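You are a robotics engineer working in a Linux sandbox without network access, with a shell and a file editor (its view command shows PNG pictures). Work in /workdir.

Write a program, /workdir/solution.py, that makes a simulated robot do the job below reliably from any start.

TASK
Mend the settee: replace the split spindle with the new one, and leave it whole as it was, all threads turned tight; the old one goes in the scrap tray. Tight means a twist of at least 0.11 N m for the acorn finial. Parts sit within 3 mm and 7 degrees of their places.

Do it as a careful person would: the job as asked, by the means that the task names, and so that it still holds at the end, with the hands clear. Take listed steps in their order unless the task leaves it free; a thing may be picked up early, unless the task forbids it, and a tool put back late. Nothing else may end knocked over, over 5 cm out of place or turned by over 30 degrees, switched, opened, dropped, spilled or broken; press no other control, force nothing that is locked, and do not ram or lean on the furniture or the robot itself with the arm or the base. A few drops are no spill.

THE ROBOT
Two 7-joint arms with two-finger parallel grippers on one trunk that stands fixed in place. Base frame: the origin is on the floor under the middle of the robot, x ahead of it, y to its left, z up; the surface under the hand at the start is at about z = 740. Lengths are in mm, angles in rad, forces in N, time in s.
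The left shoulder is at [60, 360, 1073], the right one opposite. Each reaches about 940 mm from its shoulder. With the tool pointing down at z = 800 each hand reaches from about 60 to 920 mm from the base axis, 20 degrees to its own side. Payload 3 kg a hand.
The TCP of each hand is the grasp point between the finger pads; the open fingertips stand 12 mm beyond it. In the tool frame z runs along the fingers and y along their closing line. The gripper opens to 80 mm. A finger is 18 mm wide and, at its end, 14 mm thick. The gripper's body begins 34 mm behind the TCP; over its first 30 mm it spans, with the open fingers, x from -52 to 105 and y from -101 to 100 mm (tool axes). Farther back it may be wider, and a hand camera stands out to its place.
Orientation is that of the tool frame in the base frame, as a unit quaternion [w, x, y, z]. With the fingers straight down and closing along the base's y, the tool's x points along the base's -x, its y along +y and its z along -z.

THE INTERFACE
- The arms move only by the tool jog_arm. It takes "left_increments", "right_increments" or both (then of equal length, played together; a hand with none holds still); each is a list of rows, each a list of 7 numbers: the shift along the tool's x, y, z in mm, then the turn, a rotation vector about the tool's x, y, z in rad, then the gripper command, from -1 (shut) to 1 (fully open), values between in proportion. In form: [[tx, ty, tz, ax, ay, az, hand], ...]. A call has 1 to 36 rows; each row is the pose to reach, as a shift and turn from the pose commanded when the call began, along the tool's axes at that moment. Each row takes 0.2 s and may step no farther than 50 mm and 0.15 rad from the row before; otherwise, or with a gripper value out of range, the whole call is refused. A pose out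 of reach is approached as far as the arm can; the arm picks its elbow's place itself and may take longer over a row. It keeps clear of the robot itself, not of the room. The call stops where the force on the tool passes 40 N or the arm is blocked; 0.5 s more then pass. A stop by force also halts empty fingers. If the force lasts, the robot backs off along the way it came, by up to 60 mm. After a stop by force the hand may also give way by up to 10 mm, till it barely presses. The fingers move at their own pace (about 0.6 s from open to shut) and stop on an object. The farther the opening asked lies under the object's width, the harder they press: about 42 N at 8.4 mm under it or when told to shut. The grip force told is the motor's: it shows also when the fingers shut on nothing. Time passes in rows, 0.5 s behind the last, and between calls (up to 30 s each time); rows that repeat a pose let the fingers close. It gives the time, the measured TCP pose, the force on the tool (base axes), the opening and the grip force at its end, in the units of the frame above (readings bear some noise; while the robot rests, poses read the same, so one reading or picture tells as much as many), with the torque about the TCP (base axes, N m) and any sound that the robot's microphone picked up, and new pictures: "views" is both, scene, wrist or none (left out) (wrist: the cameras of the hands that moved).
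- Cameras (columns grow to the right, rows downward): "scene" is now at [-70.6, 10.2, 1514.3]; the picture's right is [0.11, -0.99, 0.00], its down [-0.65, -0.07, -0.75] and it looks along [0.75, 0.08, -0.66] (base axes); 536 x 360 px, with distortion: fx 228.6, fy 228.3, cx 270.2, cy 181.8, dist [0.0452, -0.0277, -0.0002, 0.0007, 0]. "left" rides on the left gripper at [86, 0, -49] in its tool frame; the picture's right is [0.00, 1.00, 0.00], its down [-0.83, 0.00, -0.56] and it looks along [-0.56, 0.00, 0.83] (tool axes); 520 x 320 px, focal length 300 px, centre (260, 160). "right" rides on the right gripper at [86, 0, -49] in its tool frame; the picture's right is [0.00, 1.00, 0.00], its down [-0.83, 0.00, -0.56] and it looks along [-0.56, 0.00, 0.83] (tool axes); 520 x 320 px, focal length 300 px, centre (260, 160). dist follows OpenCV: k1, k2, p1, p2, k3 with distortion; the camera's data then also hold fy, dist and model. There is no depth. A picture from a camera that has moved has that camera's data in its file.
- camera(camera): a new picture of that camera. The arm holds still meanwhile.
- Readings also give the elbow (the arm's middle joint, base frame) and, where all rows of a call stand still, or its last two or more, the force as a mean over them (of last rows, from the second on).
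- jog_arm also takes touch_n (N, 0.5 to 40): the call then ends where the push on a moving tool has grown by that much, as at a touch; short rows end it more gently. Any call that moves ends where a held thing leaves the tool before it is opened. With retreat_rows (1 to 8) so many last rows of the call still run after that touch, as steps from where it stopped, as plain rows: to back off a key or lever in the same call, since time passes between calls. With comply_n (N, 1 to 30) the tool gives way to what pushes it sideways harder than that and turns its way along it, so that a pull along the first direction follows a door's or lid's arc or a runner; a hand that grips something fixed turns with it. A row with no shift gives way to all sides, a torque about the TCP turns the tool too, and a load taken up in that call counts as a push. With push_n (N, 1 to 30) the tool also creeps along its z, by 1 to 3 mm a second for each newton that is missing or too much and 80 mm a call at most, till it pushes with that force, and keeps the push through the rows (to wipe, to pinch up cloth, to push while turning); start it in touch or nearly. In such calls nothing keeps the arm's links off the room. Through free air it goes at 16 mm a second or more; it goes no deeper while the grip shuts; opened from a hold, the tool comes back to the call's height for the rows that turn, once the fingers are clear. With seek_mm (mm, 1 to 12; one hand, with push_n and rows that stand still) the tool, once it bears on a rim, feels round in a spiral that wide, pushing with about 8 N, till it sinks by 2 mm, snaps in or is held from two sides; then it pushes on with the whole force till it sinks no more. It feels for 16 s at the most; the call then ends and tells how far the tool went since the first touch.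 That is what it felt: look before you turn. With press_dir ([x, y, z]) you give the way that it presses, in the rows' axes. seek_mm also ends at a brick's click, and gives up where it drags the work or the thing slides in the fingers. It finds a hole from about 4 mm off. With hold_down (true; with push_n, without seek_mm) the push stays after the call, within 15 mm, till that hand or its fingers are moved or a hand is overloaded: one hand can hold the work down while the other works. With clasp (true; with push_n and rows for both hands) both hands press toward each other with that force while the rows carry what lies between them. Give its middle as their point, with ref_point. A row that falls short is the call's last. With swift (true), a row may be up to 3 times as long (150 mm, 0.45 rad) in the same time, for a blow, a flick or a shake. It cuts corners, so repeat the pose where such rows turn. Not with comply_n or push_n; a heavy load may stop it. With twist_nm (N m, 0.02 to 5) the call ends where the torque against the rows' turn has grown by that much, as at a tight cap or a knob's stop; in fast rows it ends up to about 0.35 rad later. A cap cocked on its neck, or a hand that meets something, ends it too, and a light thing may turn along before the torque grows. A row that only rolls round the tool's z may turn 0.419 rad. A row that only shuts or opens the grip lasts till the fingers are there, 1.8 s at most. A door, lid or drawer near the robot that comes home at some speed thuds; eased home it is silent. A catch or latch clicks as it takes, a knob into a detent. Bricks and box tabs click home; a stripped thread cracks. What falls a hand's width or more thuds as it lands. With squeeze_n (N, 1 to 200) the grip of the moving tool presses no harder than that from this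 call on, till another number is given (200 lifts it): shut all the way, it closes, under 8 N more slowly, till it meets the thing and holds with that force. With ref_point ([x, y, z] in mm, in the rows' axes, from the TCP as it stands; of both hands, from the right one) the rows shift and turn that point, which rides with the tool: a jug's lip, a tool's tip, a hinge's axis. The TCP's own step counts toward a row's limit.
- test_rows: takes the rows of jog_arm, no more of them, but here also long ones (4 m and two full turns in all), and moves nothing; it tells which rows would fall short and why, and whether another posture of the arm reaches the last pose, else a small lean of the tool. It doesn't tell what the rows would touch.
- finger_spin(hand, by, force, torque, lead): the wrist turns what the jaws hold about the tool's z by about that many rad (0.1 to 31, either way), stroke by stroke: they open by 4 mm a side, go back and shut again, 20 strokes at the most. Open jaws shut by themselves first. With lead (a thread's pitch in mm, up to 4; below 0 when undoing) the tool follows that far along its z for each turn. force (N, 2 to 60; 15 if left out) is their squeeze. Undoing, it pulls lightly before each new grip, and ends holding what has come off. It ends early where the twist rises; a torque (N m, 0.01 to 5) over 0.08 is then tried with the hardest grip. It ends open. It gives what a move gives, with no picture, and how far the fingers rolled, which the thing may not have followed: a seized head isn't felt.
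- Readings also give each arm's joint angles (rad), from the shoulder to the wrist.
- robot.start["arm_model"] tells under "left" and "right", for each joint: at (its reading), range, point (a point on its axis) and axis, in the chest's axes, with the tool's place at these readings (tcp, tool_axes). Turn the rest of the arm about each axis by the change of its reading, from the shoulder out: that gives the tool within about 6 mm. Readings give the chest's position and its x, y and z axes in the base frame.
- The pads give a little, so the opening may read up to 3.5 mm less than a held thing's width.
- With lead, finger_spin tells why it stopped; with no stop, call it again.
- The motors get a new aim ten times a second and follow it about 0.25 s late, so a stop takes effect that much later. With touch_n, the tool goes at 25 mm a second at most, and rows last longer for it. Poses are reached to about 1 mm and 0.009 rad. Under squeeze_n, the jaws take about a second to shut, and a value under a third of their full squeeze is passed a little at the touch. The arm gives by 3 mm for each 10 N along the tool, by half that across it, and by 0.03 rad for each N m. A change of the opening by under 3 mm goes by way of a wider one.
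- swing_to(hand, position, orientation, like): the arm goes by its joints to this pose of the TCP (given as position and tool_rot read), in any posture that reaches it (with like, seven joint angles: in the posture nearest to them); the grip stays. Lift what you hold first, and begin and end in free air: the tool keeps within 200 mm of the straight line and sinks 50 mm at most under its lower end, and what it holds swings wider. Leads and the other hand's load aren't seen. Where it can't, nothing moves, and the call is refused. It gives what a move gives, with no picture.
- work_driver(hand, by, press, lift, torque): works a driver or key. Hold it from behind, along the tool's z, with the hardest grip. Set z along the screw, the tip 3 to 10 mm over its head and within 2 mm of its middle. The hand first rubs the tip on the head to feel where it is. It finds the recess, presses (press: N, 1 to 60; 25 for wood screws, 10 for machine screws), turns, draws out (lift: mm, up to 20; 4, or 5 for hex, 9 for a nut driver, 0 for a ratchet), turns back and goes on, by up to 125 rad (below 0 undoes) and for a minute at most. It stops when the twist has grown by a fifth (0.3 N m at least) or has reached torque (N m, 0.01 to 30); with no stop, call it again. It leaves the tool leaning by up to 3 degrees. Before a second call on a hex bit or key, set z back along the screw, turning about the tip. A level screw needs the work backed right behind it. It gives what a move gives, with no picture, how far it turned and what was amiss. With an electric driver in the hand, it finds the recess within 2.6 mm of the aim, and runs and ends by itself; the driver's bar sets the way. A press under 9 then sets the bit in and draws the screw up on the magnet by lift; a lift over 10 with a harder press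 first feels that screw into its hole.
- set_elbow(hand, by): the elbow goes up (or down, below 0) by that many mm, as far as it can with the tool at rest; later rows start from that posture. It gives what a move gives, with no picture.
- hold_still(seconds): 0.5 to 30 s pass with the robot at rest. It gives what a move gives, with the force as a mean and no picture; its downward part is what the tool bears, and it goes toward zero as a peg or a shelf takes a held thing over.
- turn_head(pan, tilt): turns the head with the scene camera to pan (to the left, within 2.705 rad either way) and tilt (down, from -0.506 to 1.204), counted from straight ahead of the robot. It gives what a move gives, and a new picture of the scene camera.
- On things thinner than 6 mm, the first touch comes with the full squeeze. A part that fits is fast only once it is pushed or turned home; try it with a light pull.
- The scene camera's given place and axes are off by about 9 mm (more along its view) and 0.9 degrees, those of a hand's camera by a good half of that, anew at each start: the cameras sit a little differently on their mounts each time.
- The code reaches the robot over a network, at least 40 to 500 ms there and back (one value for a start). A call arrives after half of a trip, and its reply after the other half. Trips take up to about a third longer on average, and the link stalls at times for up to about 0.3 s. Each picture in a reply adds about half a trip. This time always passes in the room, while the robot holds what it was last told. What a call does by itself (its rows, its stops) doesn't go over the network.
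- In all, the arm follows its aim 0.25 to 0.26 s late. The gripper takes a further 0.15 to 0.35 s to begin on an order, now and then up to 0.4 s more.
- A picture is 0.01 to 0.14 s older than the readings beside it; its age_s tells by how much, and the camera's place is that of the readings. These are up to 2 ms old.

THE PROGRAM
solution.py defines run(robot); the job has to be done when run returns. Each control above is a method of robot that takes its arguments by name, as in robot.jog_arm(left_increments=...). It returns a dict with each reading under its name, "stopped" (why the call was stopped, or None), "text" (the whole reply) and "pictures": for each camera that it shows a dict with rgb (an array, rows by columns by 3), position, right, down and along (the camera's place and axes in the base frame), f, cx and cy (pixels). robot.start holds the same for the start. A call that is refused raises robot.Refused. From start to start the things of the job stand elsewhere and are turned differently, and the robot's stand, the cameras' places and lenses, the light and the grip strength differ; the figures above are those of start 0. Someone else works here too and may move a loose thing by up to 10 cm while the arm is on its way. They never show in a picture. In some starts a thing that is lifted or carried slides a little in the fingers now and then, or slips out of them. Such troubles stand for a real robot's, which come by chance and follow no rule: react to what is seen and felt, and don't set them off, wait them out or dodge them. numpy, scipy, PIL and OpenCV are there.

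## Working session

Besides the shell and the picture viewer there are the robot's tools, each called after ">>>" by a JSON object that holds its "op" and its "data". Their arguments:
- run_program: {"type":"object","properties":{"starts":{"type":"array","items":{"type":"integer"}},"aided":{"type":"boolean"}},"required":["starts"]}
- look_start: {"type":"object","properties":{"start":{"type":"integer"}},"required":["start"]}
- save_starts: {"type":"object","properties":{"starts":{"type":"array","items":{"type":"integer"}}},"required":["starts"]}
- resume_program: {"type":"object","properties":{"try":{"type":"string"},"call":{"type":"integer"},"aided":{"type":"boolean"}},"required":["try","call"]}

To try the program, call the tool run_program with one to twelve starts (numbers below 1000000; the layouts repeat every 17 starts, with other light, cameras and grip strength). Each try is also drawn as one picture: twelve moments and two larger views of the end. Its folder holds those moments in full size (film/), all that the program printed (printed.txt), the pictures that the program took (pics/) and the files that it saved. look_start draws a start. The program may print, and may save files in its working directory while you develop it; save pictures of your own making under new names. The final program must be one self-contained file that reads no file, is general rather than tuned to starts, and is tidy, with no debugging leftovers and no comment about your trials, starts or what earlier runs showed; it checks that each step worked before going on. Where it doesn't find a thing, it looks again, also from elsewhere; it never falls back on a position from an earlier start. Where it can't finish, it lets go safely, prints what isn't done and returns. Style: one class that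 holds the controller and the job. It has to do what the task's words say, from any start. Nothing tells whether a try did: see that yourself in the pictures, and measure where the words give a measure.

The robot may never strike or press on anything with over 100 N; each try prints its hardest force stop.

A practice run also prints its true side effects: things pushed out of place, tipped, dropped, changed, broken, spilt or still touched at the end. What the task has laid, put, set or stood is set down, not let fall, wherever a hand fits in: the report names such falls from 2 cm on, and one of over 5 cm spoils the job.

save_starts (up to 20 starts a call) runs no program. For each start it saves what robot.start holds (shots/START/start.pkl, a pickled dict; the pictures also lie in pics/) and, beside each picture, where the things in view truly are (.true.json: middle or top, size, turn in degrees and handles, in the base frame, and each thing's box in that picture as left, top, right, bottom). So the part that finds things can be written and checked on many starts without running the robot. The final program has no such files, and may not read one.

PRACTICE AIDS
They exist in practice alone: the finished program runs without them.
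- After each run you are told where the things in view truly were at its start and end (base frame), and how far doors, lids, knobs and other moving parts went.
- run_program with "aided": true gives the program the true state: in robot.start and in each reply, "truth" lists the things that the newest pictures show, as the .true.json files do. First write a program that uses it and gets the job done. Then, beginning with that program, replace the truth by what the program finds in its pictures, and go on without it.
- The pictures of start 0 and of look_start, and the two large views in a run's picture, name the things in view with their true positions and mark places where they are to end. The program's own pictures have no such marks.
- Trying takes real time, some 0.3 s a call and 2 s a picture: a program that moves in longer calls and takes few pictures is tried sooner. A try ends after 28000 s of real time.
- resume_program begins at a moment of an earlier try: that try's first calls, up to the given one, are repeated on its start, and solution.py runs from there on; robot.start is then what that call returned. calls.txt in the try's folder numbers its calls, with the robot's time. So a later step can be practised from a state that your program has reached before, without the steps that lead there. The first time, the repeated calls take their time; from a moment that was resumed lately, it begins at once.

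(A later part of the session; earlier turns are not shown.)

>>> {"op": "run_program", "data": {"starts": [104,105,106,108,109,110,111,112,113,114,115,116]}}

```text
start 104: the program ran to its end; ended at 703 s after 374 calls; force stops 0; side effects: none; picture: runs/042_start104/film.png
truly, at the start (base frame, mm): settee seat middle [661.0, 116.0, 851.0], turned -132.0 degrees; long back rod middle [733.0, 136.0, 878.0], turned -132.0 degrees; long back rod middle [705.0, 105.0, 878.0], turned -132.0 degrees; long back rod middle [677.0, 73.0, 878.0], turned -132.0 degrees; long back rod middle [649.0, 42.0, 878.0], turned -132.0 degrees; spindle middle [701.0, 221.0, 847.0], turned -132.0 degrees; spindle middle [497.0, 59.0, 774.0], turned -150.0 degrees; arm rest middle [731.0, 194.0, 876.0], turned -132.0 degrees; post bobbin middle [761.0, 168.0, 907.0], turned -132.0 degrees; arm rest middle [591.0, 37.0, 876.0], turned -132.0 degrees; post bobbin middle [621.0, 11.0, 907.0], turned -132.0 degrees; crest rail middle [691.0, 89.0, 943.0], turned -132.0 degrees; acorn finial middle [761.0, 168.0, 972.0], turned -132.0 degrees; acorn finial middle [621.0, 11.0, 972.0], turned -132.0 degrees; split spindle middle [561.0, 64.0, 847.0], turned -132.0 degrees; doll scrap tray top [590.0, -150.0, 744.0], turned -90.0 degrees
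truly, at the end (base frame, mm): settee seat middle [658.0, 112.0, 851.0], turned -133.0 degrees; long back rod middle [729.0, 130.0, 878.0], turned -133.0 degrees; long back rod middle [701.0, 100.0, 878.0], turned -133.0 degrees; long back rod middle [672.0, 69.0, 878.0], turned -133.0 degrees; long back rod middle [644.0, 38.0, 878.0], turned -133.0 degrees; spindle middle [701.0, 216.0, 847.0], turned -133.0 degrees; spindle middle [557.0, 62.0, 847.0], turned -156.0 degrees; arm rest middle [729.0, 188.0, 876.0], turned -133.0 degrees; post bobbin middle [759.0, 161.0, 907.0], turned -134.0 degrees; arm rest middle [586.0, 35.0, 876.0], turned -133.0 degrees; post bobbin middle [615.0, 8.0, 907.0], turned -131.0 degrees; crest rail middle [686.0, 84.0, 943.0], turned -133.0 degrees; acorn finial middle [759.0, 161.0, 972.0], turned -133.0 degrees; acorn finial middle [615.0, 8.0, 972.0], turned -36.0 degrees; split spindle middle [580.0, -151.0, 754.0], turned 112.0 degrees; doll scrap tray top [590.0, -150.0, 744.0], turned -90.0 degrees
The settee is mended.

start 105: the program ran to its end; ended at 761 s after 392 calls; force stops 0; side effects: none; picture: runs/042_start105/film.png
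truly, at the start (base frame, mm): settee seat middle [412.0, 24.0, 851.0], turned -96.0 degrees; long back rod middle [458.0, 83.0, 878.0], turned -96.0 degrees; long back rod middle [454.0, 41.0, 878.0], turned -96.0 degrees; long back rod middle [450.0, -1.0, 878.0], turned -96.0 degrees; long back rod middle [445.0, -43.0, 878.0], turned -96.0 degrees; spindle middle [383.0, 133.0, 847.0], turned -96.0 degrees; spindle middle [675.0, -21.0, 774.0], turned -170.0 degrees; arm rest middle [423.0, 129.0, 876.0], turned -96.0 degrees; post bobbin middle [462.0, 125.0, 907.0], turned -96.0 degrees; arm rest middle [401.0, -80.0, 876.0], turned -96.0 degrees; post bobbin middle [441.0, -84.0, 907.0], turned -96.0 degrees; crest rail middle [452.0, 20.0, 943.0], turned -96.0 degrees; acorn finial middle [462.0, 125.0, 972.0], turned -96.0 degrees; acorn finial middle [441.0, -84.0, 972.0], turned -96.0 degrees; split spindle middle [361.0, -76.0, 847.0], turned -96.0 degrees; doll scrap tray top [667.0, -115.0, 744.0], turned 16.0 degrees
truly, at the end (base frame, mm): settee seat middle [416.0, 22.0, 851.0], turned -97.0 degrees; long back rod middle [463.0, 80.0, 878.0], turned -97.0 degrees; long back rod middle [458.0, 38.0, 878.0], turned -97.0 degrees; long back rod middle [453.0, -4.0, 878.0], turned -97.0 degrees; long back rod middle [448.0, -45.0, 878.0], turned -98.0 degrees; spindle middle [389.0, 131.0, 847.0], turned -99.0 degrees; spindle middle [363.0, -77.0, 847.0], turned -51.0 degrees; arm rest middle [428.0, 126.0, 876.0], turned -97.0 degrees; post bobbin middle [468.0, 122.0, 907.0], turned -98.0 degrees; arm rest middle [403.0, -82.0, 876.0], turned -97.0 degrees; post bobbin middle [442.0, -87.0, 907.0], turned -92.0 degrees; crest rail middle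 [455.0, 17.0, 943.0], turned -97.0 degrees; acorn finial middle [468.0, 122.0, 972.0], turned -97.0 degrees; acorn finial middle [443.0, -87.0, 972.0], turned -101.0 degrees; split spindle middle [668.0, -124.0, 754.0], turned -158.0 degrees; doll scrap tray top [667.0, -115.0, 744.0], turned 16.0 degrees
The settee is mended.

start 106: the program ran to its end; ended at 750 s after 376 calls; force stops 0; side effects: none; picture: runs/042_start106/film.png
truly, at the start (base frame, mm): settee seat middle [477.0, 5.0, 851.0], turned -91.0 degrees; long back rod middle [517.0, 68.0, 878.0], turned -91.0 degrees; long back rod middle [517.0, 26.0, 878.0], turned -91.0 degrees; long back rod middle [516.0, -16.0, 878.0], turned -91.0 degrees; long back rod middle [516.0, -58.0, 878.0], turned -91.0 degrees; spindle middle [437.0, 111.0, 847.0], turned -91.0 degrees; spindle middle [687.0, 78.0, 774.0], turned 32.0 degrees; arm rest middle [477.0, 110.0, 876.0], turned -91.0 degrees; post bobbin middle [517.0, 110.0, 907.0], turned -91.0 degrees; arm rest middle [476.0, -100.0, 876.0], turned -91.0 degrees; post bobbin middle [516.0, -100.0, 907.0], turned -91.0 degrees; crest rail middle [516.0, 5.0, 943.0], turned -91.0 degrees; acorn finial middle [517.0, 110.0, 972.0], turned -91.0 degrees; acorn finial middle [516.0, -100.0, 972.0], turned -91.0 degrees; split spindle middle [436.0, -99.0, 847.0], turned -91.0 degrees; doll scrap tray top [693.0, -96.0, 744.0], turned -31.0 degrees
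truly, at the end (base frame, mm): settee seat middle [473.0, 7.0, 851.0], turned -93.0 degrees; long back rod middle [516.0, 68.0, 878.0], turned -92.0 degrees; long back rod middle [514.0, 26.0, 878.0], turned -92.0 degrees; long back rod middle [512.0, -16.0, 878.0], turned -92.0 degrees; long back rod middle [510.0, -58.0, 878.0], turned -92.0 degrees; spindle middle [438.0, 114.0, 847.0], turned -92.0 degrees; spindle middle [428.0, -96.0, 847.0], turned -159.0 degrees; arm rest middle [478.0, 112.0, 876.0], turned -93.0 degrees; post bobbin middle [518.0, 110.0, 907.0], turned -94.0 degrees; arm rest middle [468.0, -98.0, 876.0], turned -92.0 degrees; post bobbin middle [508.0, -99.0, 907.0], turned -82.0 degrees; crest rail middle [513.0, 6.0, 943.0], turned -93.0 degrees; acorn finial middle [518.0, 110.0, 972.0], turned -93.0 degrees; acorn finial middle [508.0, -99.0, 972.0], turned -78.0 degrees; split spindle middle [690.0, -99.0, 754.0], turned 159.0 degrees; doll scrap tray top [693.0, -96.0, 744.0], turned -32.0 degrees
Trying to put the split spindle in the scrap tray: no hand can get at the split spindle
The settee is mended.

start 108: the program ran to its end; ended at 834 s after 392 calls; force stops 0; side effects: none; picture: runs/042_start108/film.png
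truly, at the start (base frame, mm): settee seat middle [665.0, -85.0, 851.0], turned -115.0 degrees; long back rod middle [728.0, -45.0, 878.0], turned -115.0 degrees; long back rod middle [710.0, -83.0, 878.0], turned -115.0 degrees; long back rod middle [693.0, -121.0, 878.0], turned -115.0 degrees; long back rod middle [675.0, -159.0, 878.0], turned -115.0 degrees; spindle middle [673.0, 27.0, 847.0], turned -115.0 degrees; spindle middle [520.0, -95.0, 774.0], turned -162.0 degrees; arm rest middle [710.0, 10.0, 876.0], turned -115.0 degrees; post bobbin middle [746.0, -7.0, 907.0], turned -115.0 degrees; arm rest middle [621.0, -181.0, 876.0], turned -115.0 degrees; post bobbin middle [657.0, -197.0, 907.0], turned -115.0 degrees; crest rail middle [701.0, -102.0, 943.0], turned -115.0 degrees; acorn finial middle [746.0, -7.0, 972.0], turned -115.0 degrees; acorn finial middle [657.0, -197.0, 972.0], turned -115.0 degrees; split spindle middle [585.0, -164.0, 847.0], turned -115.0 degrees; doll scrap tray top [682.0, -310.0, 744.0], turned 162.0 degrees
truly, at the end (base frame, mm): settee seat middle [663.0, -97.0, 851.0], turned -110.0 degrees; long back rod middle [722.0, -51.0, 878.0], turned -109.0 degrees; long back rod middle [708.0, -90.0, 878.0], turned -110.0 degrees; long back rod middle [693.0, -130.0, 878.0], turned -110.0 degrees; long back rod middle [680.0, -170.0, 878.0], turned -110.0 degrees; spindle middle [661.0, 16.0, 847.0], turned -109.0 degrees; spindle middle [589.0, -182.0, 847.0], turned -174.0 degrees; arm rest middle [699.0, 2.0, 876.0], turned -110.0 degrees; post bobbin middle [736.0, -12.0, 907.0], turned -110.0 degrees; arm rest middle [625.0, -205.0, 876.0], turned -96.0 degrees; post bobbin middle [665.0, -209.0, 907.0],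 turned -83.0 degrees; crest rail middle [701.0, -111.0, 943.0], turned -110.0 degrees; acorn finial middle [736.0, -12.0, 974.0], turned 105.0 degrees; acorn finial middle [578.0, -413.0, 757.0], turned -146.0 degrees; split spindle middle [684.0, -320.0, 753.0], turned 177.0 degrees; doll scrap tray top [682.0, -310.0, 744.0], turned 162.0 degrees
Trying to put the arm rest back: it does not sit on the spindle
Trying to put the arm rest back: the fingers did not close on the right arm rest
Trying to put the arm rest back: the fingers did not close on the right arm rest
Trying to put the arm rest back: the fingers did not close on the right arm rest
Trying to put the arm rest back: the fingers did not close on the right arm rest
Trying to put the arm rest back: the fingers did not close on the right arm rest
Trying to put the arm rest back: the fingers did not close on the right arm rest
Trying to put the arm rest back: the fingers did not close on the right arm rest
Not done: put the arm rest back; press the crest rail down; screw the near finial on; tighten the far finial; put the settee back; check the settee

start 109: the program ran to its end; ended at 717 s after 376 calls; force stops 0; side effects: none; picture: runs/042_start109/film.png
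truly, at the start (base frame, mm): settee seat middle [629.0, 5.0, 851.0], turned -109.0 degrees; long back rod middle [687.0, 51.0, 878.0], turned -109.0 degrees; long back rod middle [673.0, 12.0, 878.0], turned -109.0 degrees; long back rod middle [660.0, -28.0, 878.0], turned -109.0 degrees; long back rod middle [646.0, -68.0, 878.0], turned -109.0 degrees; spindle middle [625.0, 117.0, 847.0], turned -109.0 degrees; spindle middle [654.0, 279.0, 774.0], turned -23.0 degrees; arm rest middle [663.0, 104.0, 876.0], turned -109.0 degrees; post bobbin middle [701.0, 91.0, 907.0], turned -109.0 degrees; arm rest middle [594.0, -94.0, 876.0], turned -109.0 degrees; post bobbin middle [632.0, -107.0, 907.0], turned -109.0 degrees; crest rail middle [666.0, -8.0, 943.0], turned -109.0 degrees; acorn finial middle [701.0, 91.0, 972.0], turned -109.0 degrees; acorn finial middle [632.0, -108.0, 972.0], turned -109.0 degrees; split spindle middle [557.0, -81.0, 847.0], turned -109.0 degrees; doll scrap tray top [674.0, -208.0, 744.0], turned 4.0 degrees
truly, at the end (base frame, mm): settee seat middle [629.0, -2.0, 851.0], turned -111.0 degrees; long back rod middle [689.0, 42.0, 878.0], turned -111.0 degrees; long back rod middle [674.0, 3.0, 878.0], turned -112.0 degrees; long back rod middle [659.0, -36.0, 878.0], turned -112.0 degrees; long back rod middle [644.0, -75.0, 878.0], turned -112.0 degrees; spindle middle [630.0, 110.0, 847.0], turned -111.0 degrees; spindle middle [554.0, -86.0, 847.0], turned 117.0 degrees; arm rest middle [667.0, 96.0, 876.0], turned -111.0 degrees; post bobbin middle [704.0, 81.0, 907.0], turned -112.0 degrees; arm rest middle [591.0, -100.0, 876.0], turned -111.0 degrees; post bobbin middle [629.0, -115.0, 907.0], turned -103.0 degrees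; crest rail middle [667.0, -17.0, 943.0], turned -111.0 degrees; acorn finial middle [705.0, 81.0, 972.0], turned -111.0 degrees; acorn finial middle [628.0, -114.0, 972.0], turned -25.0 degrees; split spindle middle [668.0, -218.0, 753.0], turned 178.0 degrees; doll scrap tray top [674.0, -207.0, 744.0], turned 4.0 degrees
The settee is mended.

start 110: the program ran to its end; ended at 846 s after 389 calls; force stops 0; side effects: none; picture: runs/042_start110/film.png
truly, at the start (base frame, mm): settee seat middle [658.0, -44.0, 851.0], turned -93.0 degrees; long back rod middle [701.0, 17.0, 878.0], turned -93.0 degrees; long back rod middle [699.0, -25.0, 878.0], turned -93.0 degrees; long back rod middle [697.0, -67.0, 878.0], turned -93.0 degrees; long back rod middle [695.0, -109.0, 878.0], turned -93.0 degrees; spindle middle [624.0, 63.0, 847.0], turned -93.0 degrees; spindle middle [505.0, 232.0, 774.0], turned 131.0 degrees; arm rest middle [664.0, 61.0, 876.0], turned -93.0 degrees; post bobbin middle [704.0, 59.0, 907.0], turned -93.0 degrees; arm rest middle [652.0, -149.0, 876.0], turned -93.0 degrees; post bobbin middle [692.0, -151.0, 907.0], turned -93.0 degrees; crest rail middle [698.0, -46.0, 943.0], turned -93.0 degrees; acorn finial middle [704.0, 59.0, 972.0], turned -93.0 degrees; acorn finial middle [692.0, -151.0, 972.0], turned -93.0 degrees; split spindle middle [612.0, -147.0, 847.0], turned -93.0 degrees; doll scrap tray top [590.0, -250.0, 744.0], turned -90.0 degrees
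truly, at the end (base frame, mm): settee seat middle [660.0, -45.0, 851.0], turned -95.0 degrees; long back rod middle [706.0, 14.0, 878.0], turned -95.0 degrees; long back rod middle [702.0, -28.0, 878.0], turned -95.0 degrees; long back rod middle [698.0, -70.0, 878.0], turned -95.0 degrees; long back rod middle [694.0, -111.0, 878.0], turned -95.0 degrees; spindle middle [630.0, 63.0, 847.0], turned -95.0 degrees; spindle middle [611.0, -147.0, 847.0], turned -46.0 degrees; arm rest middle [669.0, 60.0, 876.0], turned -95.0 degrees; post bobbin middle [709.0, 56.0, 907.0], turned -95.0 degrees; arm rest middle [650.0, -150.0, 876.0], turned -95.0 degrees; post bobbin middle [690.0, -153.0, 907.0], turned -89.0 degrees; crest rail middle [700.0, -49.0, 943.0], turned -95.0 degrees; acorn finial middle [709.0, 56.0, 972.0], turned -94.0 degrees; acorn finial middle [691.0, -153.0, 972.0], turned 78.0 degrees; split spindle middle [591.0, -258.0, 754.0], turned -154.0 degrees; doll scrap tray top [590.0, -250.0, 744.0], turned -90.0 degrees
The settee is mended.

start 111: the program ran to its end; ended at 810 s after 355 calls; force stops 0; side effects: none; picture: runs/042_start111/film.png
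truly, at the start (base frame, mm): settee seat middle [609.0, -57.0, 851.0], turned -81.0 degrees; long back rod middle [639.0, 11.0, 878.0], turned -81.0 degrees; long back rod middle [645.0, -30.0, 878.0], turned -81.0 degrees; long back rod middle [651.0, -72.0, 878.0], turned -81.0 degrees; long back rod middle [658.0, -113.0, 878.0], turned -81.0 degrees; spindle middle [553.0, 41.0, 847.0], turned -81.0 degrees; spindle middle [749.0, 88.0, 774.0], turned -46.0 degrees; arm rest middle [593.0, 47.0, 876.0], turned -81.0 degrees; post bobbin middle [632.0, 53.0, 907.0], turned -81.0 degrees; arm rest middle [625.0, -161.0, 876.0], turned -81.0 degrees; post bobbin middle [664.0, -155.0, 907.0], turned -81.0 degrees; crest rail middle [648.0, -51.0, 943.0], turned -81.0 degrees; acorn finial middle [632.0, 53.0, 972.0], turned -81.0 degrees; acorn finial middle [664.0, -155.0, 972.0], turned -81.0 degrees; split spindle middle [585.0, -167.0, 847.0], turned -81.0 degrees; doll scrap tray top [640.0, -300.0, 744.0], turned -90.0 degrees
truly, at the end (base frame, mm): settee seat middle [611.0, -61.0, 851.0], turned -81.0 degrees; long back rod middle [641.0, 7.0, 878.0], turned -81.0 degrees; long back rod middle [647.0, -35.0, 878.0], turned -82.0 degrees; long back rod middle [653.0, -76.0, 878.0], turned -81.0 degrees; long back rod middle [660.0, -117.0, 878.0], turned -81.0 degrees; spindle middle [556.0, 37.0, 847.0], turned -82.0 degrees; spindle middle [587.0, -171.0, 847.0], turned 74.0 degrees; arm rest middle [595.0, 43.0, 876.0], turned -82.0 degrees; post bobbin middle [635.0, 49.0, 907.0], turned -82.0 degrees; arm rest middle [627.0, -164.0, 876.0], turned -82.0 degrees; post bobbin middle [666.0, -159.0, 907.0], turned -80.0 degrees; crest rail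 middle [650.0, -55.0, 943.0], turned -82.0 degrees; acorn finial middle [635.0, 49.0, 972.0], turned -77.0 degrees; acorn finial middle [666.0, -159.0, 972.0], turned 68.0 degrees; split spindle middle [652.0, -297.0, 754.0], turned -112.0 degrees; doll scrap tray top [640.0, -300.0, 744.0], turned -90.0 degrees
The settee is mended.

start 112: the program ran to its end; ended at 751 s after 414 calls; force stops 0; side effects: none; picture: runs/042_start112/film.png
truly, at the start (base frame, mm): settee seat middle [705.0, -91.0, 851.0], turned -111.0 degrees; long back rod middle [764.0, -46.0, 878.0], turned -111.0 degrees; long back rod middle [749.0, -85.0, 878.0], turned -111.0 degrees; long back rod middle [735.0, -124.0, 878.0], turned -111.0 degrees; long back rod middle [720.0, -164.0, 878.0], turned -111.0 degrees; spindle middle [705.0, 22.0, 847.0], turned -111.0 degrees; spindle middle [508.0, 105.0, 774.0], turned -165.0 degrees; arm rest middle [742.0, 8.0, 876.0], turned -111.0 degrees; post bobbin middle [779.0, -7.0, 907.0], turned -111.0 degrees; arm rest middle [667.0, -189.0, 876.0], turned -111.0 degrees; post bobbin middle [705.0, -203.0, 907.0], turned -111.0 degrees; crest rail middle [742.0, -105.0, 943.0], turned -111.0 degrees; acorn finial middle [779.0, -7.0, 972.0], turned -111.0 degrees; acorn finial middle [705.0, -203.0, 972.0], turned -111.0 degrees; split spindle middle [630.0, -174.0, 847.0], turned -111.0 degrees; doll scrap tray top [485.0, -122.0, 744.0], turned -171.0 degrees
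truly, at the end (base frame, mm): settee seat middle [709.0, -91.0, 851.0], turned -111.0 degrees; long back rod middle [769.0, -47.0, 878.0], turned -111.0 degrees; long back rod middle [754.0, -86.0, 878.0], turned -110.0 degrees; long back rod middle [739.0, -125.0, 878.0], turned -113.0 degrees; long back rod middle [725.0, -164.0, 878.0], turned -110.0 degrees; spindle middle [709.0, 21.0, 847.0], turned -110.0 degrees; spindle middle [635.0, -176.0, 847.0], turned -8.0 degrees; arm rest middle [747.0, 7.0, 876.0], turned -111.0 degrees; post bobbin middle [784.0, -7.0, 907.0], turned -112.0 degrees; arm rest middle [673.0, -190.0, 876.0], turned -110.0 degrees; post bobbin middle [710.0, -204.0, 907.0], turned -98.0 degrees; crest rail middle [747.0, -106.0, 943.0], turned -111.0 degrees; acorn finial middle [784.0, -7.0, 972.0], turned -110.0 degrees; acorn finial middle [710.0, -204.0, 972.0], turned -10.0 degrees; split spindle middle [483.0, -115.0, 754.0], turned -2.0 degrees; doll scrap tray top [485.0, -122.0, 744.0], turned -171.0 degrees
The settee is mended.

start 113: the program ran to its end; ended at 718 s after 372 calls; force stops 0; side effects: none; picture: runs/042_start113/film.png
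truly, at the start (base frame, mm): settee seat middle [617.0, -30.0, 851.0], turned -111.0 degrees; long back rod middle [677.0, 14.0, 878.0], turned -111.0 degrees; long back rod middle [662.0, -25.0, 878.0], turned -111.0 degrees; long back rod middle [646.0, -64.0, 878.0], turned -111.0 degrees; long back rod middle [631.0, -103.0, 878.0], turned -111.0 degrees; spindle middle [618.0, 83.0, 847.0], turned -111.0 degrees; spindle middle [612.0, 146.0, 774.0], turned -168.0 degrees; arm rest middle [655.0, 68.0, 876.0], turned -111.0 degrees; post bobbin middle [692.0, 54.0, 907.0], turned -111.0 degrees; arm rest middle [578.0, -127.0, 876.0], turned -111.0 degrees; post bobbin middle [616.0, -142.0, 907.0], turned -111.0 degrees; crest rail middle [654.0, -44.0, 943.0], turned -111.0 degrees; acorn finial middle [692.0, 54.0, 972.0], turned -111.0 degrees; acorn finial middle [616.0, -142.0, 972.0], turned -111.0 degrees; split spindle middle [541.0, -113.0, 847.0], turned -111.0 degrees; doll scrap tray top [590.0, -250.0, 744.0], turned -90.0 degrees
truly, at the end (base frame, mm): settee seat middle [618.0, -36.0, 851.0], turned -111.0 degrees; long back rod middle [679.0, 8.0, 878.0], turned -111.0 degrees; long back rod middle [663.0, -31.0, 878.0], turned -111.0 degrees; long back rod middle [648.0, -70.0, 878.0], turned -111.0 degrees; long back rod middle [633.0, -109.0, 878.0], turned -111.0 degrees; spindle middle [620.0, 76.0, 847.0], turned -111.0 degrees; spindle middle [543.0, -120.0, 847.0], turned -170.0 degrees; arm rest middle [657.0, 61.0, 876.0], turned -111.0 degrees; post bobbin middle [694.0, 47.0, 907.0], turned -113.0 degrees; arm rest middle [581.0, -134.0, 876.0], turned -112.0 degrees; post bobbin middle [618.0, -148.0, 907.0], turned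 -115.0 degrees; crest rail middle [656.0, -51.0, 943.0], turned -111.0 degrees; acorn finial middle [694.0, 47.0, 972.0], turned -111.0 degrees; acorn finial middle [618.0, -148.0, 972.0], turned 20.0 degrees; split spindle middle [597.0, -255.0, 753.0], turned -113.0 degrees; doll scrap tray top [590.0, -250.0, 744.0], turned -90.0 degrees
The settee is mended.

start 114: the program ran to its end; ended at 778 s after 400 calls; force stops 0; side effects: none; picture: runs/042_start114/film.png
truly, at the start (base frame, mm): settee seat middle [717.0, 12.0, 851.0], turned -126.0 degrees; long back rod middle [787.0, 40.0, 878.0], turned -126.0 degrees; long back rod middle [762.0, 6.0, 878.0], turned -126.0 degrees; long back rod middle [737.0, -28.0, 878.0], turned -126.0 degrees; long back rod middle [713.0, -63.0, 878.0], turned -126.0 degrees; spindle middle [747.0, 120.0, 847.0], turned -126.0 degrees; spindle middle [654.0, 257.0, 774.0], turned 155.0 degrees; arm rest middle [779.0, 97.0, 876.0], turned -126.0 degrees; post bobbin middle [811.0, 74.0, 907.0], turned -126.0 degrees; arm rest middle [656.0, -73.0, 876.0], turned -126.0 degrees; post bobbin middle [688.0, -96.0, 907.0], turned -126.0 degrees; crest rail middle [750.0, -11.0, 943.0], turned -126.0 degrees; acorn finial middle [811.0, 74.0, 972.0], turned -126.0 degrees; acorn finial middle [688.0, -97.0, 972.0], turned -126.0 degrees; split spindle middle [623.0, -50.0, 847.0], turned -126.0 degrees; doll scrap tray top [588.0, -211.0, 744.0], turned -28.0 degrees
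truly, at the end (base frame, mm): settee seat middle [721.0, 9.0, 851.0], turned -126.0 degrees; long back rod middle [790.0, 37.0, 878.0], turned -127.0 degrees; long back rod middle [765.0, 3.0, 878.0], turned -126.0 degrees; long back rod middle [741.0, -31.0, 878.0], turned -126.0 degrees; long back rod middle [717.0, -65.0, 878.0], turned -126.0 degrees; spindle middle [750.0, 118.0, 847.0], turned -126.0 degrees; spindle middle [627.0, -53.0, 847.0], turned -61.0 degrees; arm rest middle [782.0, 94.0, 876.0], turned -126.0 degrees; post bobbin middle [814.0, 71.0, 907.0], turned -127.0 degrees; arm rest middle [660.0, -76.0, 876.0], turned -125.0 degrees; post bobbin middle [692.0, -99.0, 907.0], turned -115.0 degrees; crest rail middle [753.0, -14.0, 943.0], turned -126.0 degrees; acorn finial middle [815.0, 71.0, 972.0], turned -124.0 degrees; acorn finial middle [692.0, -100.0, 972.0], turned 174.0 degrees; split spindle middle [592.0, -211.0, 754.0], turned -135.0 degrees; doll scrap tray top [588.0, -211.0, 744.0], turned -28.0 degrees
The settee is mended.

start 115: the program ran to its end; ended at 685 s after 361 calls; force stops 0; side effects: none; picture: runs/042_start115/film.png
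truly, at the start (base frame, mm): settee seat middle [550.0, -47.0, 851.0], turned -85.0 degrees; long back rod middle [584.0, 19.0, 878.0], turned -85.0 degrees; long back rod middle [588.0, -23.0, 878.0], turned -85.0 degrees; long back rod middle [592.0, -64.0, 878.0], turned -85.0 degrees; long back rod middle [595.0, -106.0, 878.0], turned -85.0 degrees; spindle middle [501.0, 54.0, 847.0], turned -85.0 degrees; spindle middle [522.0, 210.0, 774.0], turned -139.0 degrees; arm rest middle [541.0, 58.0, 876.0], turned -85.0 degrees; post bobbin middle [581.0, 61.0, 907.0], turned -85.0 degrees; arm rest middle [559.0, -152.0, 876.0], turned -85.0 degrees; post bobbin middle [599.0, -148.0, 907.0], turned -85.0 degrees; crest rail middle [590.0, -43.0, 943.0], turned -85.0 degrees; acorn finial middle [581.0, 61.0, 972.0], turned -85.0 degrees; acorn finial middle [599.0, -148.0, 972.0], turned -85.0 degrees; split spindle middle [519.0, -155.0, 847.0], turned -85.0 degrees; doll scrap tray top [590.0, -300.0, 744.0], turned -90.0 degrees
truly, at the end (base frame, mm): settee seat middle [553.0, -50.0, 851.0], turned -86.0 degrees; long back rod middle [589.0, 15.0, 878.0], turned -85.0 degrees; long back rod middle [592.0, -27.0, 878.0], turned -85.0 degrees; long back rod middle [595.0, -68.0, 878.0], turned -85.0 degrees; long back rod middle [598.0, -110.0, 878.0], turned -85.0 degrees; spindle middle [506.0, 52.0, 847.0], turned -86.0 degrees; spindle middle [521.0, -158.0, 847.0], turned 58.0 degrees; arm rest middle [546.0, 54.0, 876.0], turned -86.0 degrees; post bobbin middle [586.0, 57.0, 907.0], turned -87.0 degrees; arm rest middle [560.0, -155.0, 876.0], turned -86.0 degrees; post bobbin middle [600.0, -152.0, 907.0], turned -76.0 degrees; crest rail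 middle [593.0, -47.0, 943.0], turned -86.0 degrees; acorn finial middle [585.0, 57.0, 972.0], turned -85.0 degrees; acorn finial middle [601.0, -152.0, 972.0], turned 63.0 degrees; split spindle middle [599.0, -302.0, 754.0], turned -87.0 degrees; doll scrap tray top [590.0, -300.0, 744.0], turned -90.0 degrees
The settee is mended.

start 116: the program ran to its end; ended at 685 s after 371 calls; force stops 0; side effects: none; picture: runs/042_start116/film.png
truly, at the start (base frame, mm): settee seat middle [551.0, -113.0, 851.0], turned -122.0 degrees; long back rod middle [618.0, -81.0, 878.0], turned -122.0 degrees; long back rod middle [596.0, -117.0, 878.0], turned -122.0 degrees; long back rod middle [573.0, -152.0, 878.0], turned -122.0 degrees; long back rod middle [551.0, -188.0, 878.0], turned -122.0 degrees; spindle middle [573.0, -3.0, 847.0], turned -122.0 degrees; spindle middle [786.0, -8.0, 774.0], turned -153.0 degrees; arm rest middle [607.0, -24.0, 876.0], turned -122.0 degrees; post bobbin middle [640.0, -46.0, 907.0], turned -122.0 degrees; arm rest middle [494.0, -202.0, 876.0], turned -122.0 degrees; post bobbin middle [528.0, -223.0, 907.0], turned -122.0 degrees; crest rail middle [584.0, -135.0, 943.0], turned -122.0 degrees; acorn finial middle [641.0, -46.0, 972.0], turned -122.0 degrees; acorn finial middle [528.0, -223.0, 972.0], turned -122.0 degrees; split spindle middle [461.0, -181.0, 847.0], turned -122.0 degrees; doll scrap tray top [774.0, -243.0, 744.0], turned -155.0 degrees
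truly, at the end (base frame, mm): settee seat middle [549.0, -115.0, 851.0], turned -122.0 degrees; long back rod middle [616.0, -84.0, 878.0], turned -123.0 degrees; long back rod middle [594.0, -119.0, 878.0], turned -123.0 degrees; long back rod middle [571.0, -154.0, 878.0], turned -123.0 degrees; long back rod middle [549.0, -190.0, 878.0], turned -123.0 degrees; spindle middle [571.0, -5.0, 847.0], turned -123.0 degrees; spindle middle [459.0, -183.0, 847.0], turned -68.0 degrees; arm rest middle [605.0, -26.0, 876.0], turned -123.0 degrees; post bobbin middle [638.0, -48.0, 907.0], turned -124.0 degrees; arm rest middle [492.0, -204.0, 876.0], turned -122.0 degrees; post bobbin middle [526.0, -225.0, 907.0], turned -120.0 degrees; crest rail middle [582.0, -136.0, 943.0], turned -122.0 degrees; acorn finial middle [639.0, -48.0, 972.0], turned -122.0 degrees; acorn finial middle [526.0, -225.0, 972.0], turned 63.0 degrees; split spindle middle [770.0, -252.0, 753.0], turned 178.0 degrees; doll scrap tray top [774.0, -242.0, 744.0], turned -155.0 degrees
The settee is mended.
```

```bash
cd /workdir; md5sum solution.py; ls runs/042_start108 runs/042_start108/pics | head -120 | tr '\n' ' '; echo; sed -n 215,300p runs/042_start108/calls.txt | cut -c1-60 | tr '\n' '|'
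```

```text
ffe86490208f5a75be05aea53b07cd90  solution.py
runs/042_start108: calls.txt film film.png pics printed.txt solution.py  runs/042_start108/pics: 000_left.json 000_left.png 000_right.json 000_right.png 000_scene.json 000_scene.png 004_scene.json 004_scene.png 005_left.json 005_left.png 006_right.json 006_right.png 009_left.json 009_left.png 011_left.json 011_left.png 014_left.json 014_left.png 017_left.json 017_left.png 019_left.json 019_left.png 023_right.json 023_right.png 026_right.json 026_right.png 028_right.json 028_right.png 031_right.json 031_right.png 035_right.json 035_right.png 039_right.json 039_right.png 043_right.json 043_right.png 046_right.json 046_right.png 048_right.json 048_right.png 051_right.json 051_right.png 053_right.json 053_right.png 057_right.json 057_right.png 070_right.json 070_right.png 073_right.json 073_right.png 078_left.json 078_left.png 088_right.json 088_right.png 105_left.json 105_left.png 108_left.json 108_left.png 110_left.json 110_left.png 115_right.json 115_right.png 123_left.json 123_left.png 177_right.json 177_right.png 179_right.json 179_right.png 181_right.json 181_right.png 183_right.json 183_right.png 185_right.json 185_right.png 189_right.json 189_right.png 207_right.json 207_right.png 209_right.json 209_right.png 212_right.json 212_right.png 231_right.json 231_right.png 239_right.json 239_right.png 243_right.json 243_right.png 246_right.json 246_right.png 250_left.json 250_left.png 261_left.json 261_left.png 266_left.json 266_left.png 276_left.json 276_left.png 278_left.json 278_left.png 282_right.json 282_right.png 295_right.json 295_right.png 304_right.json 304_right.png 307_right.json 307_right.png 311_right.json 311_right.png 313_right.json 
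215 488.4 s jog_arm|216 489.5 s jog_arm|217 491.8 s jog_arm|218 493.7 s jog_arm|219 495.3 s jog_arm|220 497.4 s swing_to|221 498.6 s jog_arm|222 499.2 s camera|223 503.8 s jog_arm|224 505.0 s jog_arm|225 506.2 s jog_arm|226 507.4 s jog_arm|227 507.9 s camera|228 511.8 s jog_arm|229 512.9 s jog_arm|230 514.0 s jog_arm|231 515.1 s jog_arm|232 518.5 s jog_arm|233 520.4 s jog_arm|234 522.0 s jog_arm|235 524.1 s swing_to|236 524.6 s camera|237 527.3 s swing_to|238 527.8 s camera|239 534.1 s swing_to|240 535.7 s jog_arm|241 538.2 s swing_to|242 538.7 s camera|243 540.6 s jog_arm|244 541.7 s jog_arm|245 543.0 s jog_arm|246 544.1 s jog_arm|247 546.5 s jog_arm|248 547.7 s jog_arm|249 548.7 s jog_arm|250 549.8 s jog_arm|251 552.1 s jog_arm|252 560.2 s jog_arm|253 561.4 s jog_arm|254 561.9 s camera|255 563.4 s jog_arm|256 564.6 s jog_arm|257 565.8 s jog_arm|258 567.0 s jog_arm|259 569.9 s jog_arm|260 571.3 s jog_arm|261 572.6 s jog_arm|262 574.5 s swing_to|263 574.9 s camera|264 578.2 s swing_to|265 578.6 s camera|266 580.8 s jog_arm|267 584.2 s jog_arm|268 586.9 s swing_to|269 587.3 s camera|270 590.6 s swing_to|271 591.1 s camera|272 593.7 s jog_arm|273 596.2 s swing_to|274 596.7 s camera|275 598.6 s jog_arm|276 599.7 s jog_arm|277 600.9 s jog_arm|278 602.0 s jog_arm|279 604.3 s jog_arm|280 605.4 s jog_arm|281 606.5 s jog_arm|282 607.6 s jog_arm|283 613.7 s jog_arm|284 615.2 s jog_arm|285 618.5 s jog_arm|286 620.3 s swing_to|287 620.7 s camera|288 623.8 s swing_to|289 624.2 s camera|290 627.1 s jog_arm|291 629.3 s swing_to|292 629.9 s camera|293 631.7 s jog_arm|294 632.9 s jog_arm|295 635.2 s jog_arm|296 636.3 s jog_arm|297 637.5 s jog_arm|298 638.7 s jog_arm|299 639.8 s jog_arm|300 645.7 s jog_arm|
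```

View /workdir/runs/042_start108/film.png

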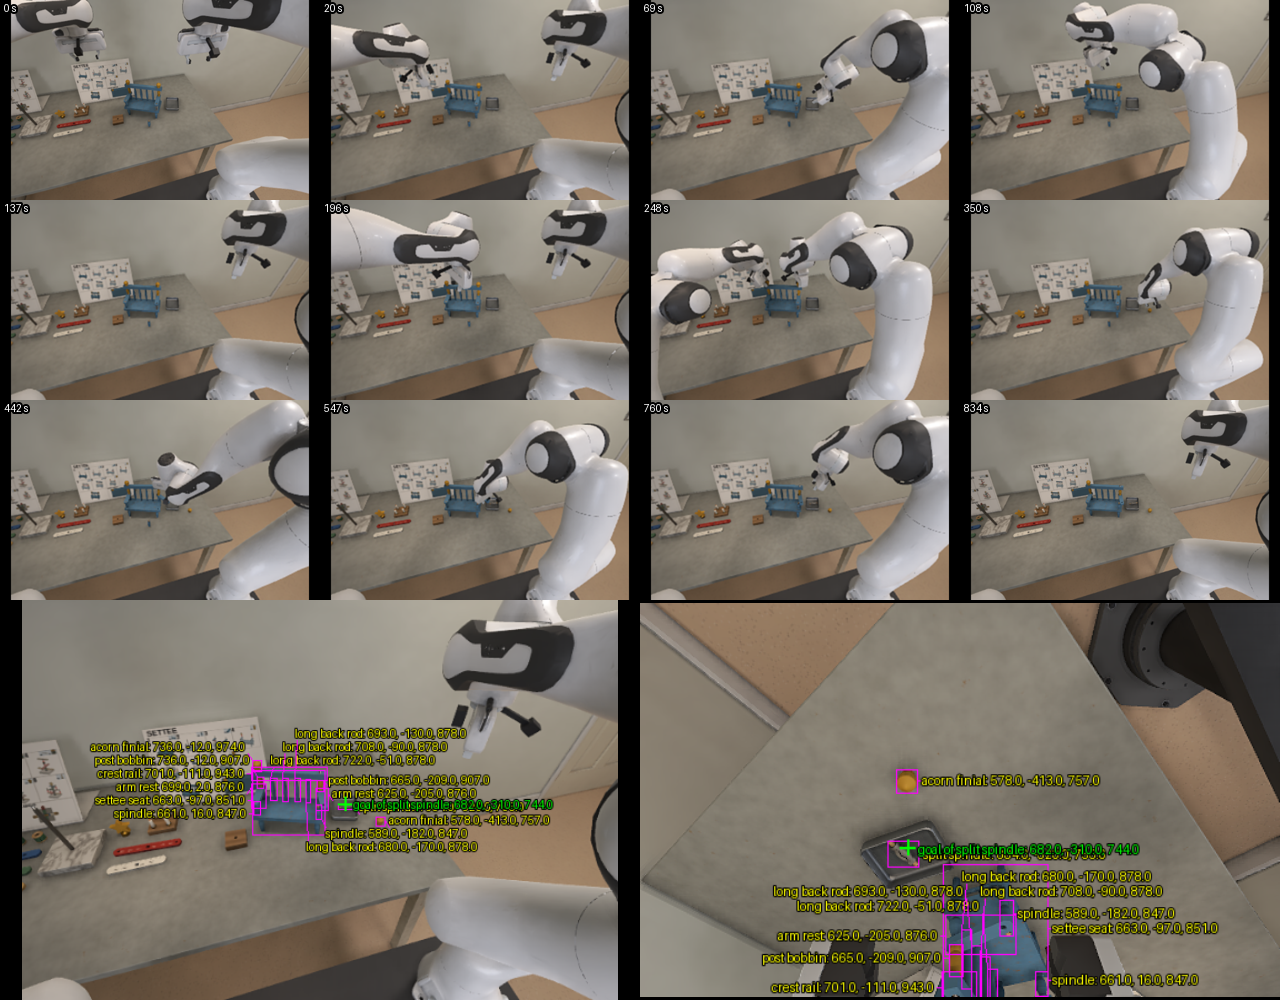

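```bash
cd /workdir && md5sum solution.py old/solution_042.py && cat src/*.py | md5sum && wc -l src/*.py && ls runs | tail -15 && sed -n 225,330p runs/042_start108/calls.txt | cut -c1-220
```

```text
ffe86490208f5a75be05aea53b07cd90  solution.py
ffe86490208f5a75be05aea53b07cd90  old/solution_042.py
ffe86490208f5a75be05aea53b07cd90  -
   21 src/a_head.py
  101 src/b_geom.py
  112 src/c_model.py
  256 src/d_vision.py
  106 src/e_arm.py
  386 src/f_control.py
  196 src/g_find.py
  433 src/h_handle.py
  293 src/i_steps.py
 1904 total
041_start1057
041_start1058
041_start1059
042_start104
042_start105
042_start106
042_start108
042_start109
042_start110
042_start111
042_start112
042_start113
042_start114
042_start115
042_start116
225 506.2 s jog_arm
226 507.4 s jog_arm
227 507.9 s camera
228 511.8 s jog_arm
229 512.9 s jog_arm
230 514.0 s jog_arm
231 515.1 s jog_arm
232 518.5 s jog_arm
233 520.4 s jog_arm
234 522.0 s jog_arm
235 524.1 s swing_to
236 524.6 s camera
237 527.3 s swing_to
238 527.8 s camera
239 534.1 s swing_to
240 535.7 s jog_arm
241 538.2 s swing_to
242 538.7 s camera
243 540.6 s jog_arm
244 541.7 s jog_arm
245 543.0 s jog_arm
246 544.1 s jog_arm
247 546.5 s jog_arm
248 547.7 s jog_arm
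249 548.7 s jog_arm
250 549.8 s jog_arm
251 552.1 s jog_arm
252 560.2 s jog_arm
253 561.4 s jog_arm
254 561.9 s camera
255 563.4 s jog_arm
256 564.6 s jog_arm
257 565.8 s jog_arm
258 567.0 s jog_arm
259 569.9 s jog_arm
260 571.3 s jog_arm
261 572.6 s jog_arm
262 574.5 s swing_to
263 574.9 s camera
264 578.2 s swing_to
265 578.6 s camera
266 580.8 s jog_arm
267 584.2 s jog_arm
268 586.9 s swing_to
269 587.3 s camera
270 590.6 s swing_to
271 591.1 s camera
272 593.7 s jog_arm
273 596.2 s swing_to
274 596.7 s camera
275 598.6 s jog_arm
276 599.7 s jog_arm
277 600.9 s jog_arm
278 602.0 s jog_arm
279 604.3 s jog_arm
280 605.4 s jog_arm
281 606.5 s jog_arm
282 607.6 s jog_arm
283 613.7 s jog_arm
284 615.2 s jog_arm
285 618.5 s jog_arm
286 620.3 s swing_to
287 620.7 s camera
288 623.8 s swing_to
289 624.2 s camera
290 627.1 s jog_arm
291 629.3 s swing_to
292 629.9 s camera
293 631.7 s jog_arm
294 632.9 s jog_arm
295 635.2 s jog_arm
296 636.3 s jog_arm
297 637.5 s jog_arm
298 638.7 s jog_arm
299 639.8 s jog_arm
300 645.7 s jog_arm
301 647.3 s jog_arm
302 650.6 s jog_arm
303 652.8 s swing_to
304 653.2 s camera
305 656.5 s swing_to
306 656.9 s camera
307 659.4 s jog_arm
308 661.7 s swing_to
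309 662.1 s camera
310 664.0 s jog_arm
311 665.1 s jog_arm
312 666.2 s jog_arm
313 667.3 s jog_arm
314 669.8 s jog_arm
315 671.0 s jog_arm
316 672.2 s jog_arm
317 673.4 s jog_arm
318 674.4 s jog_arm
319 680.4 s jog_arm
320 682.4 s jog_arm
321 685.7 s jog_arm
322 687.7 s swing_to
323 688.1 s camera
324 692.1 s swing_to
325 692.5 s camera
326 695.2 s jog_arm
327 698.2 s swing_to
328 698.7 s camera
329 700.5 s jog_arm
330 701.6 s jog_arm
```

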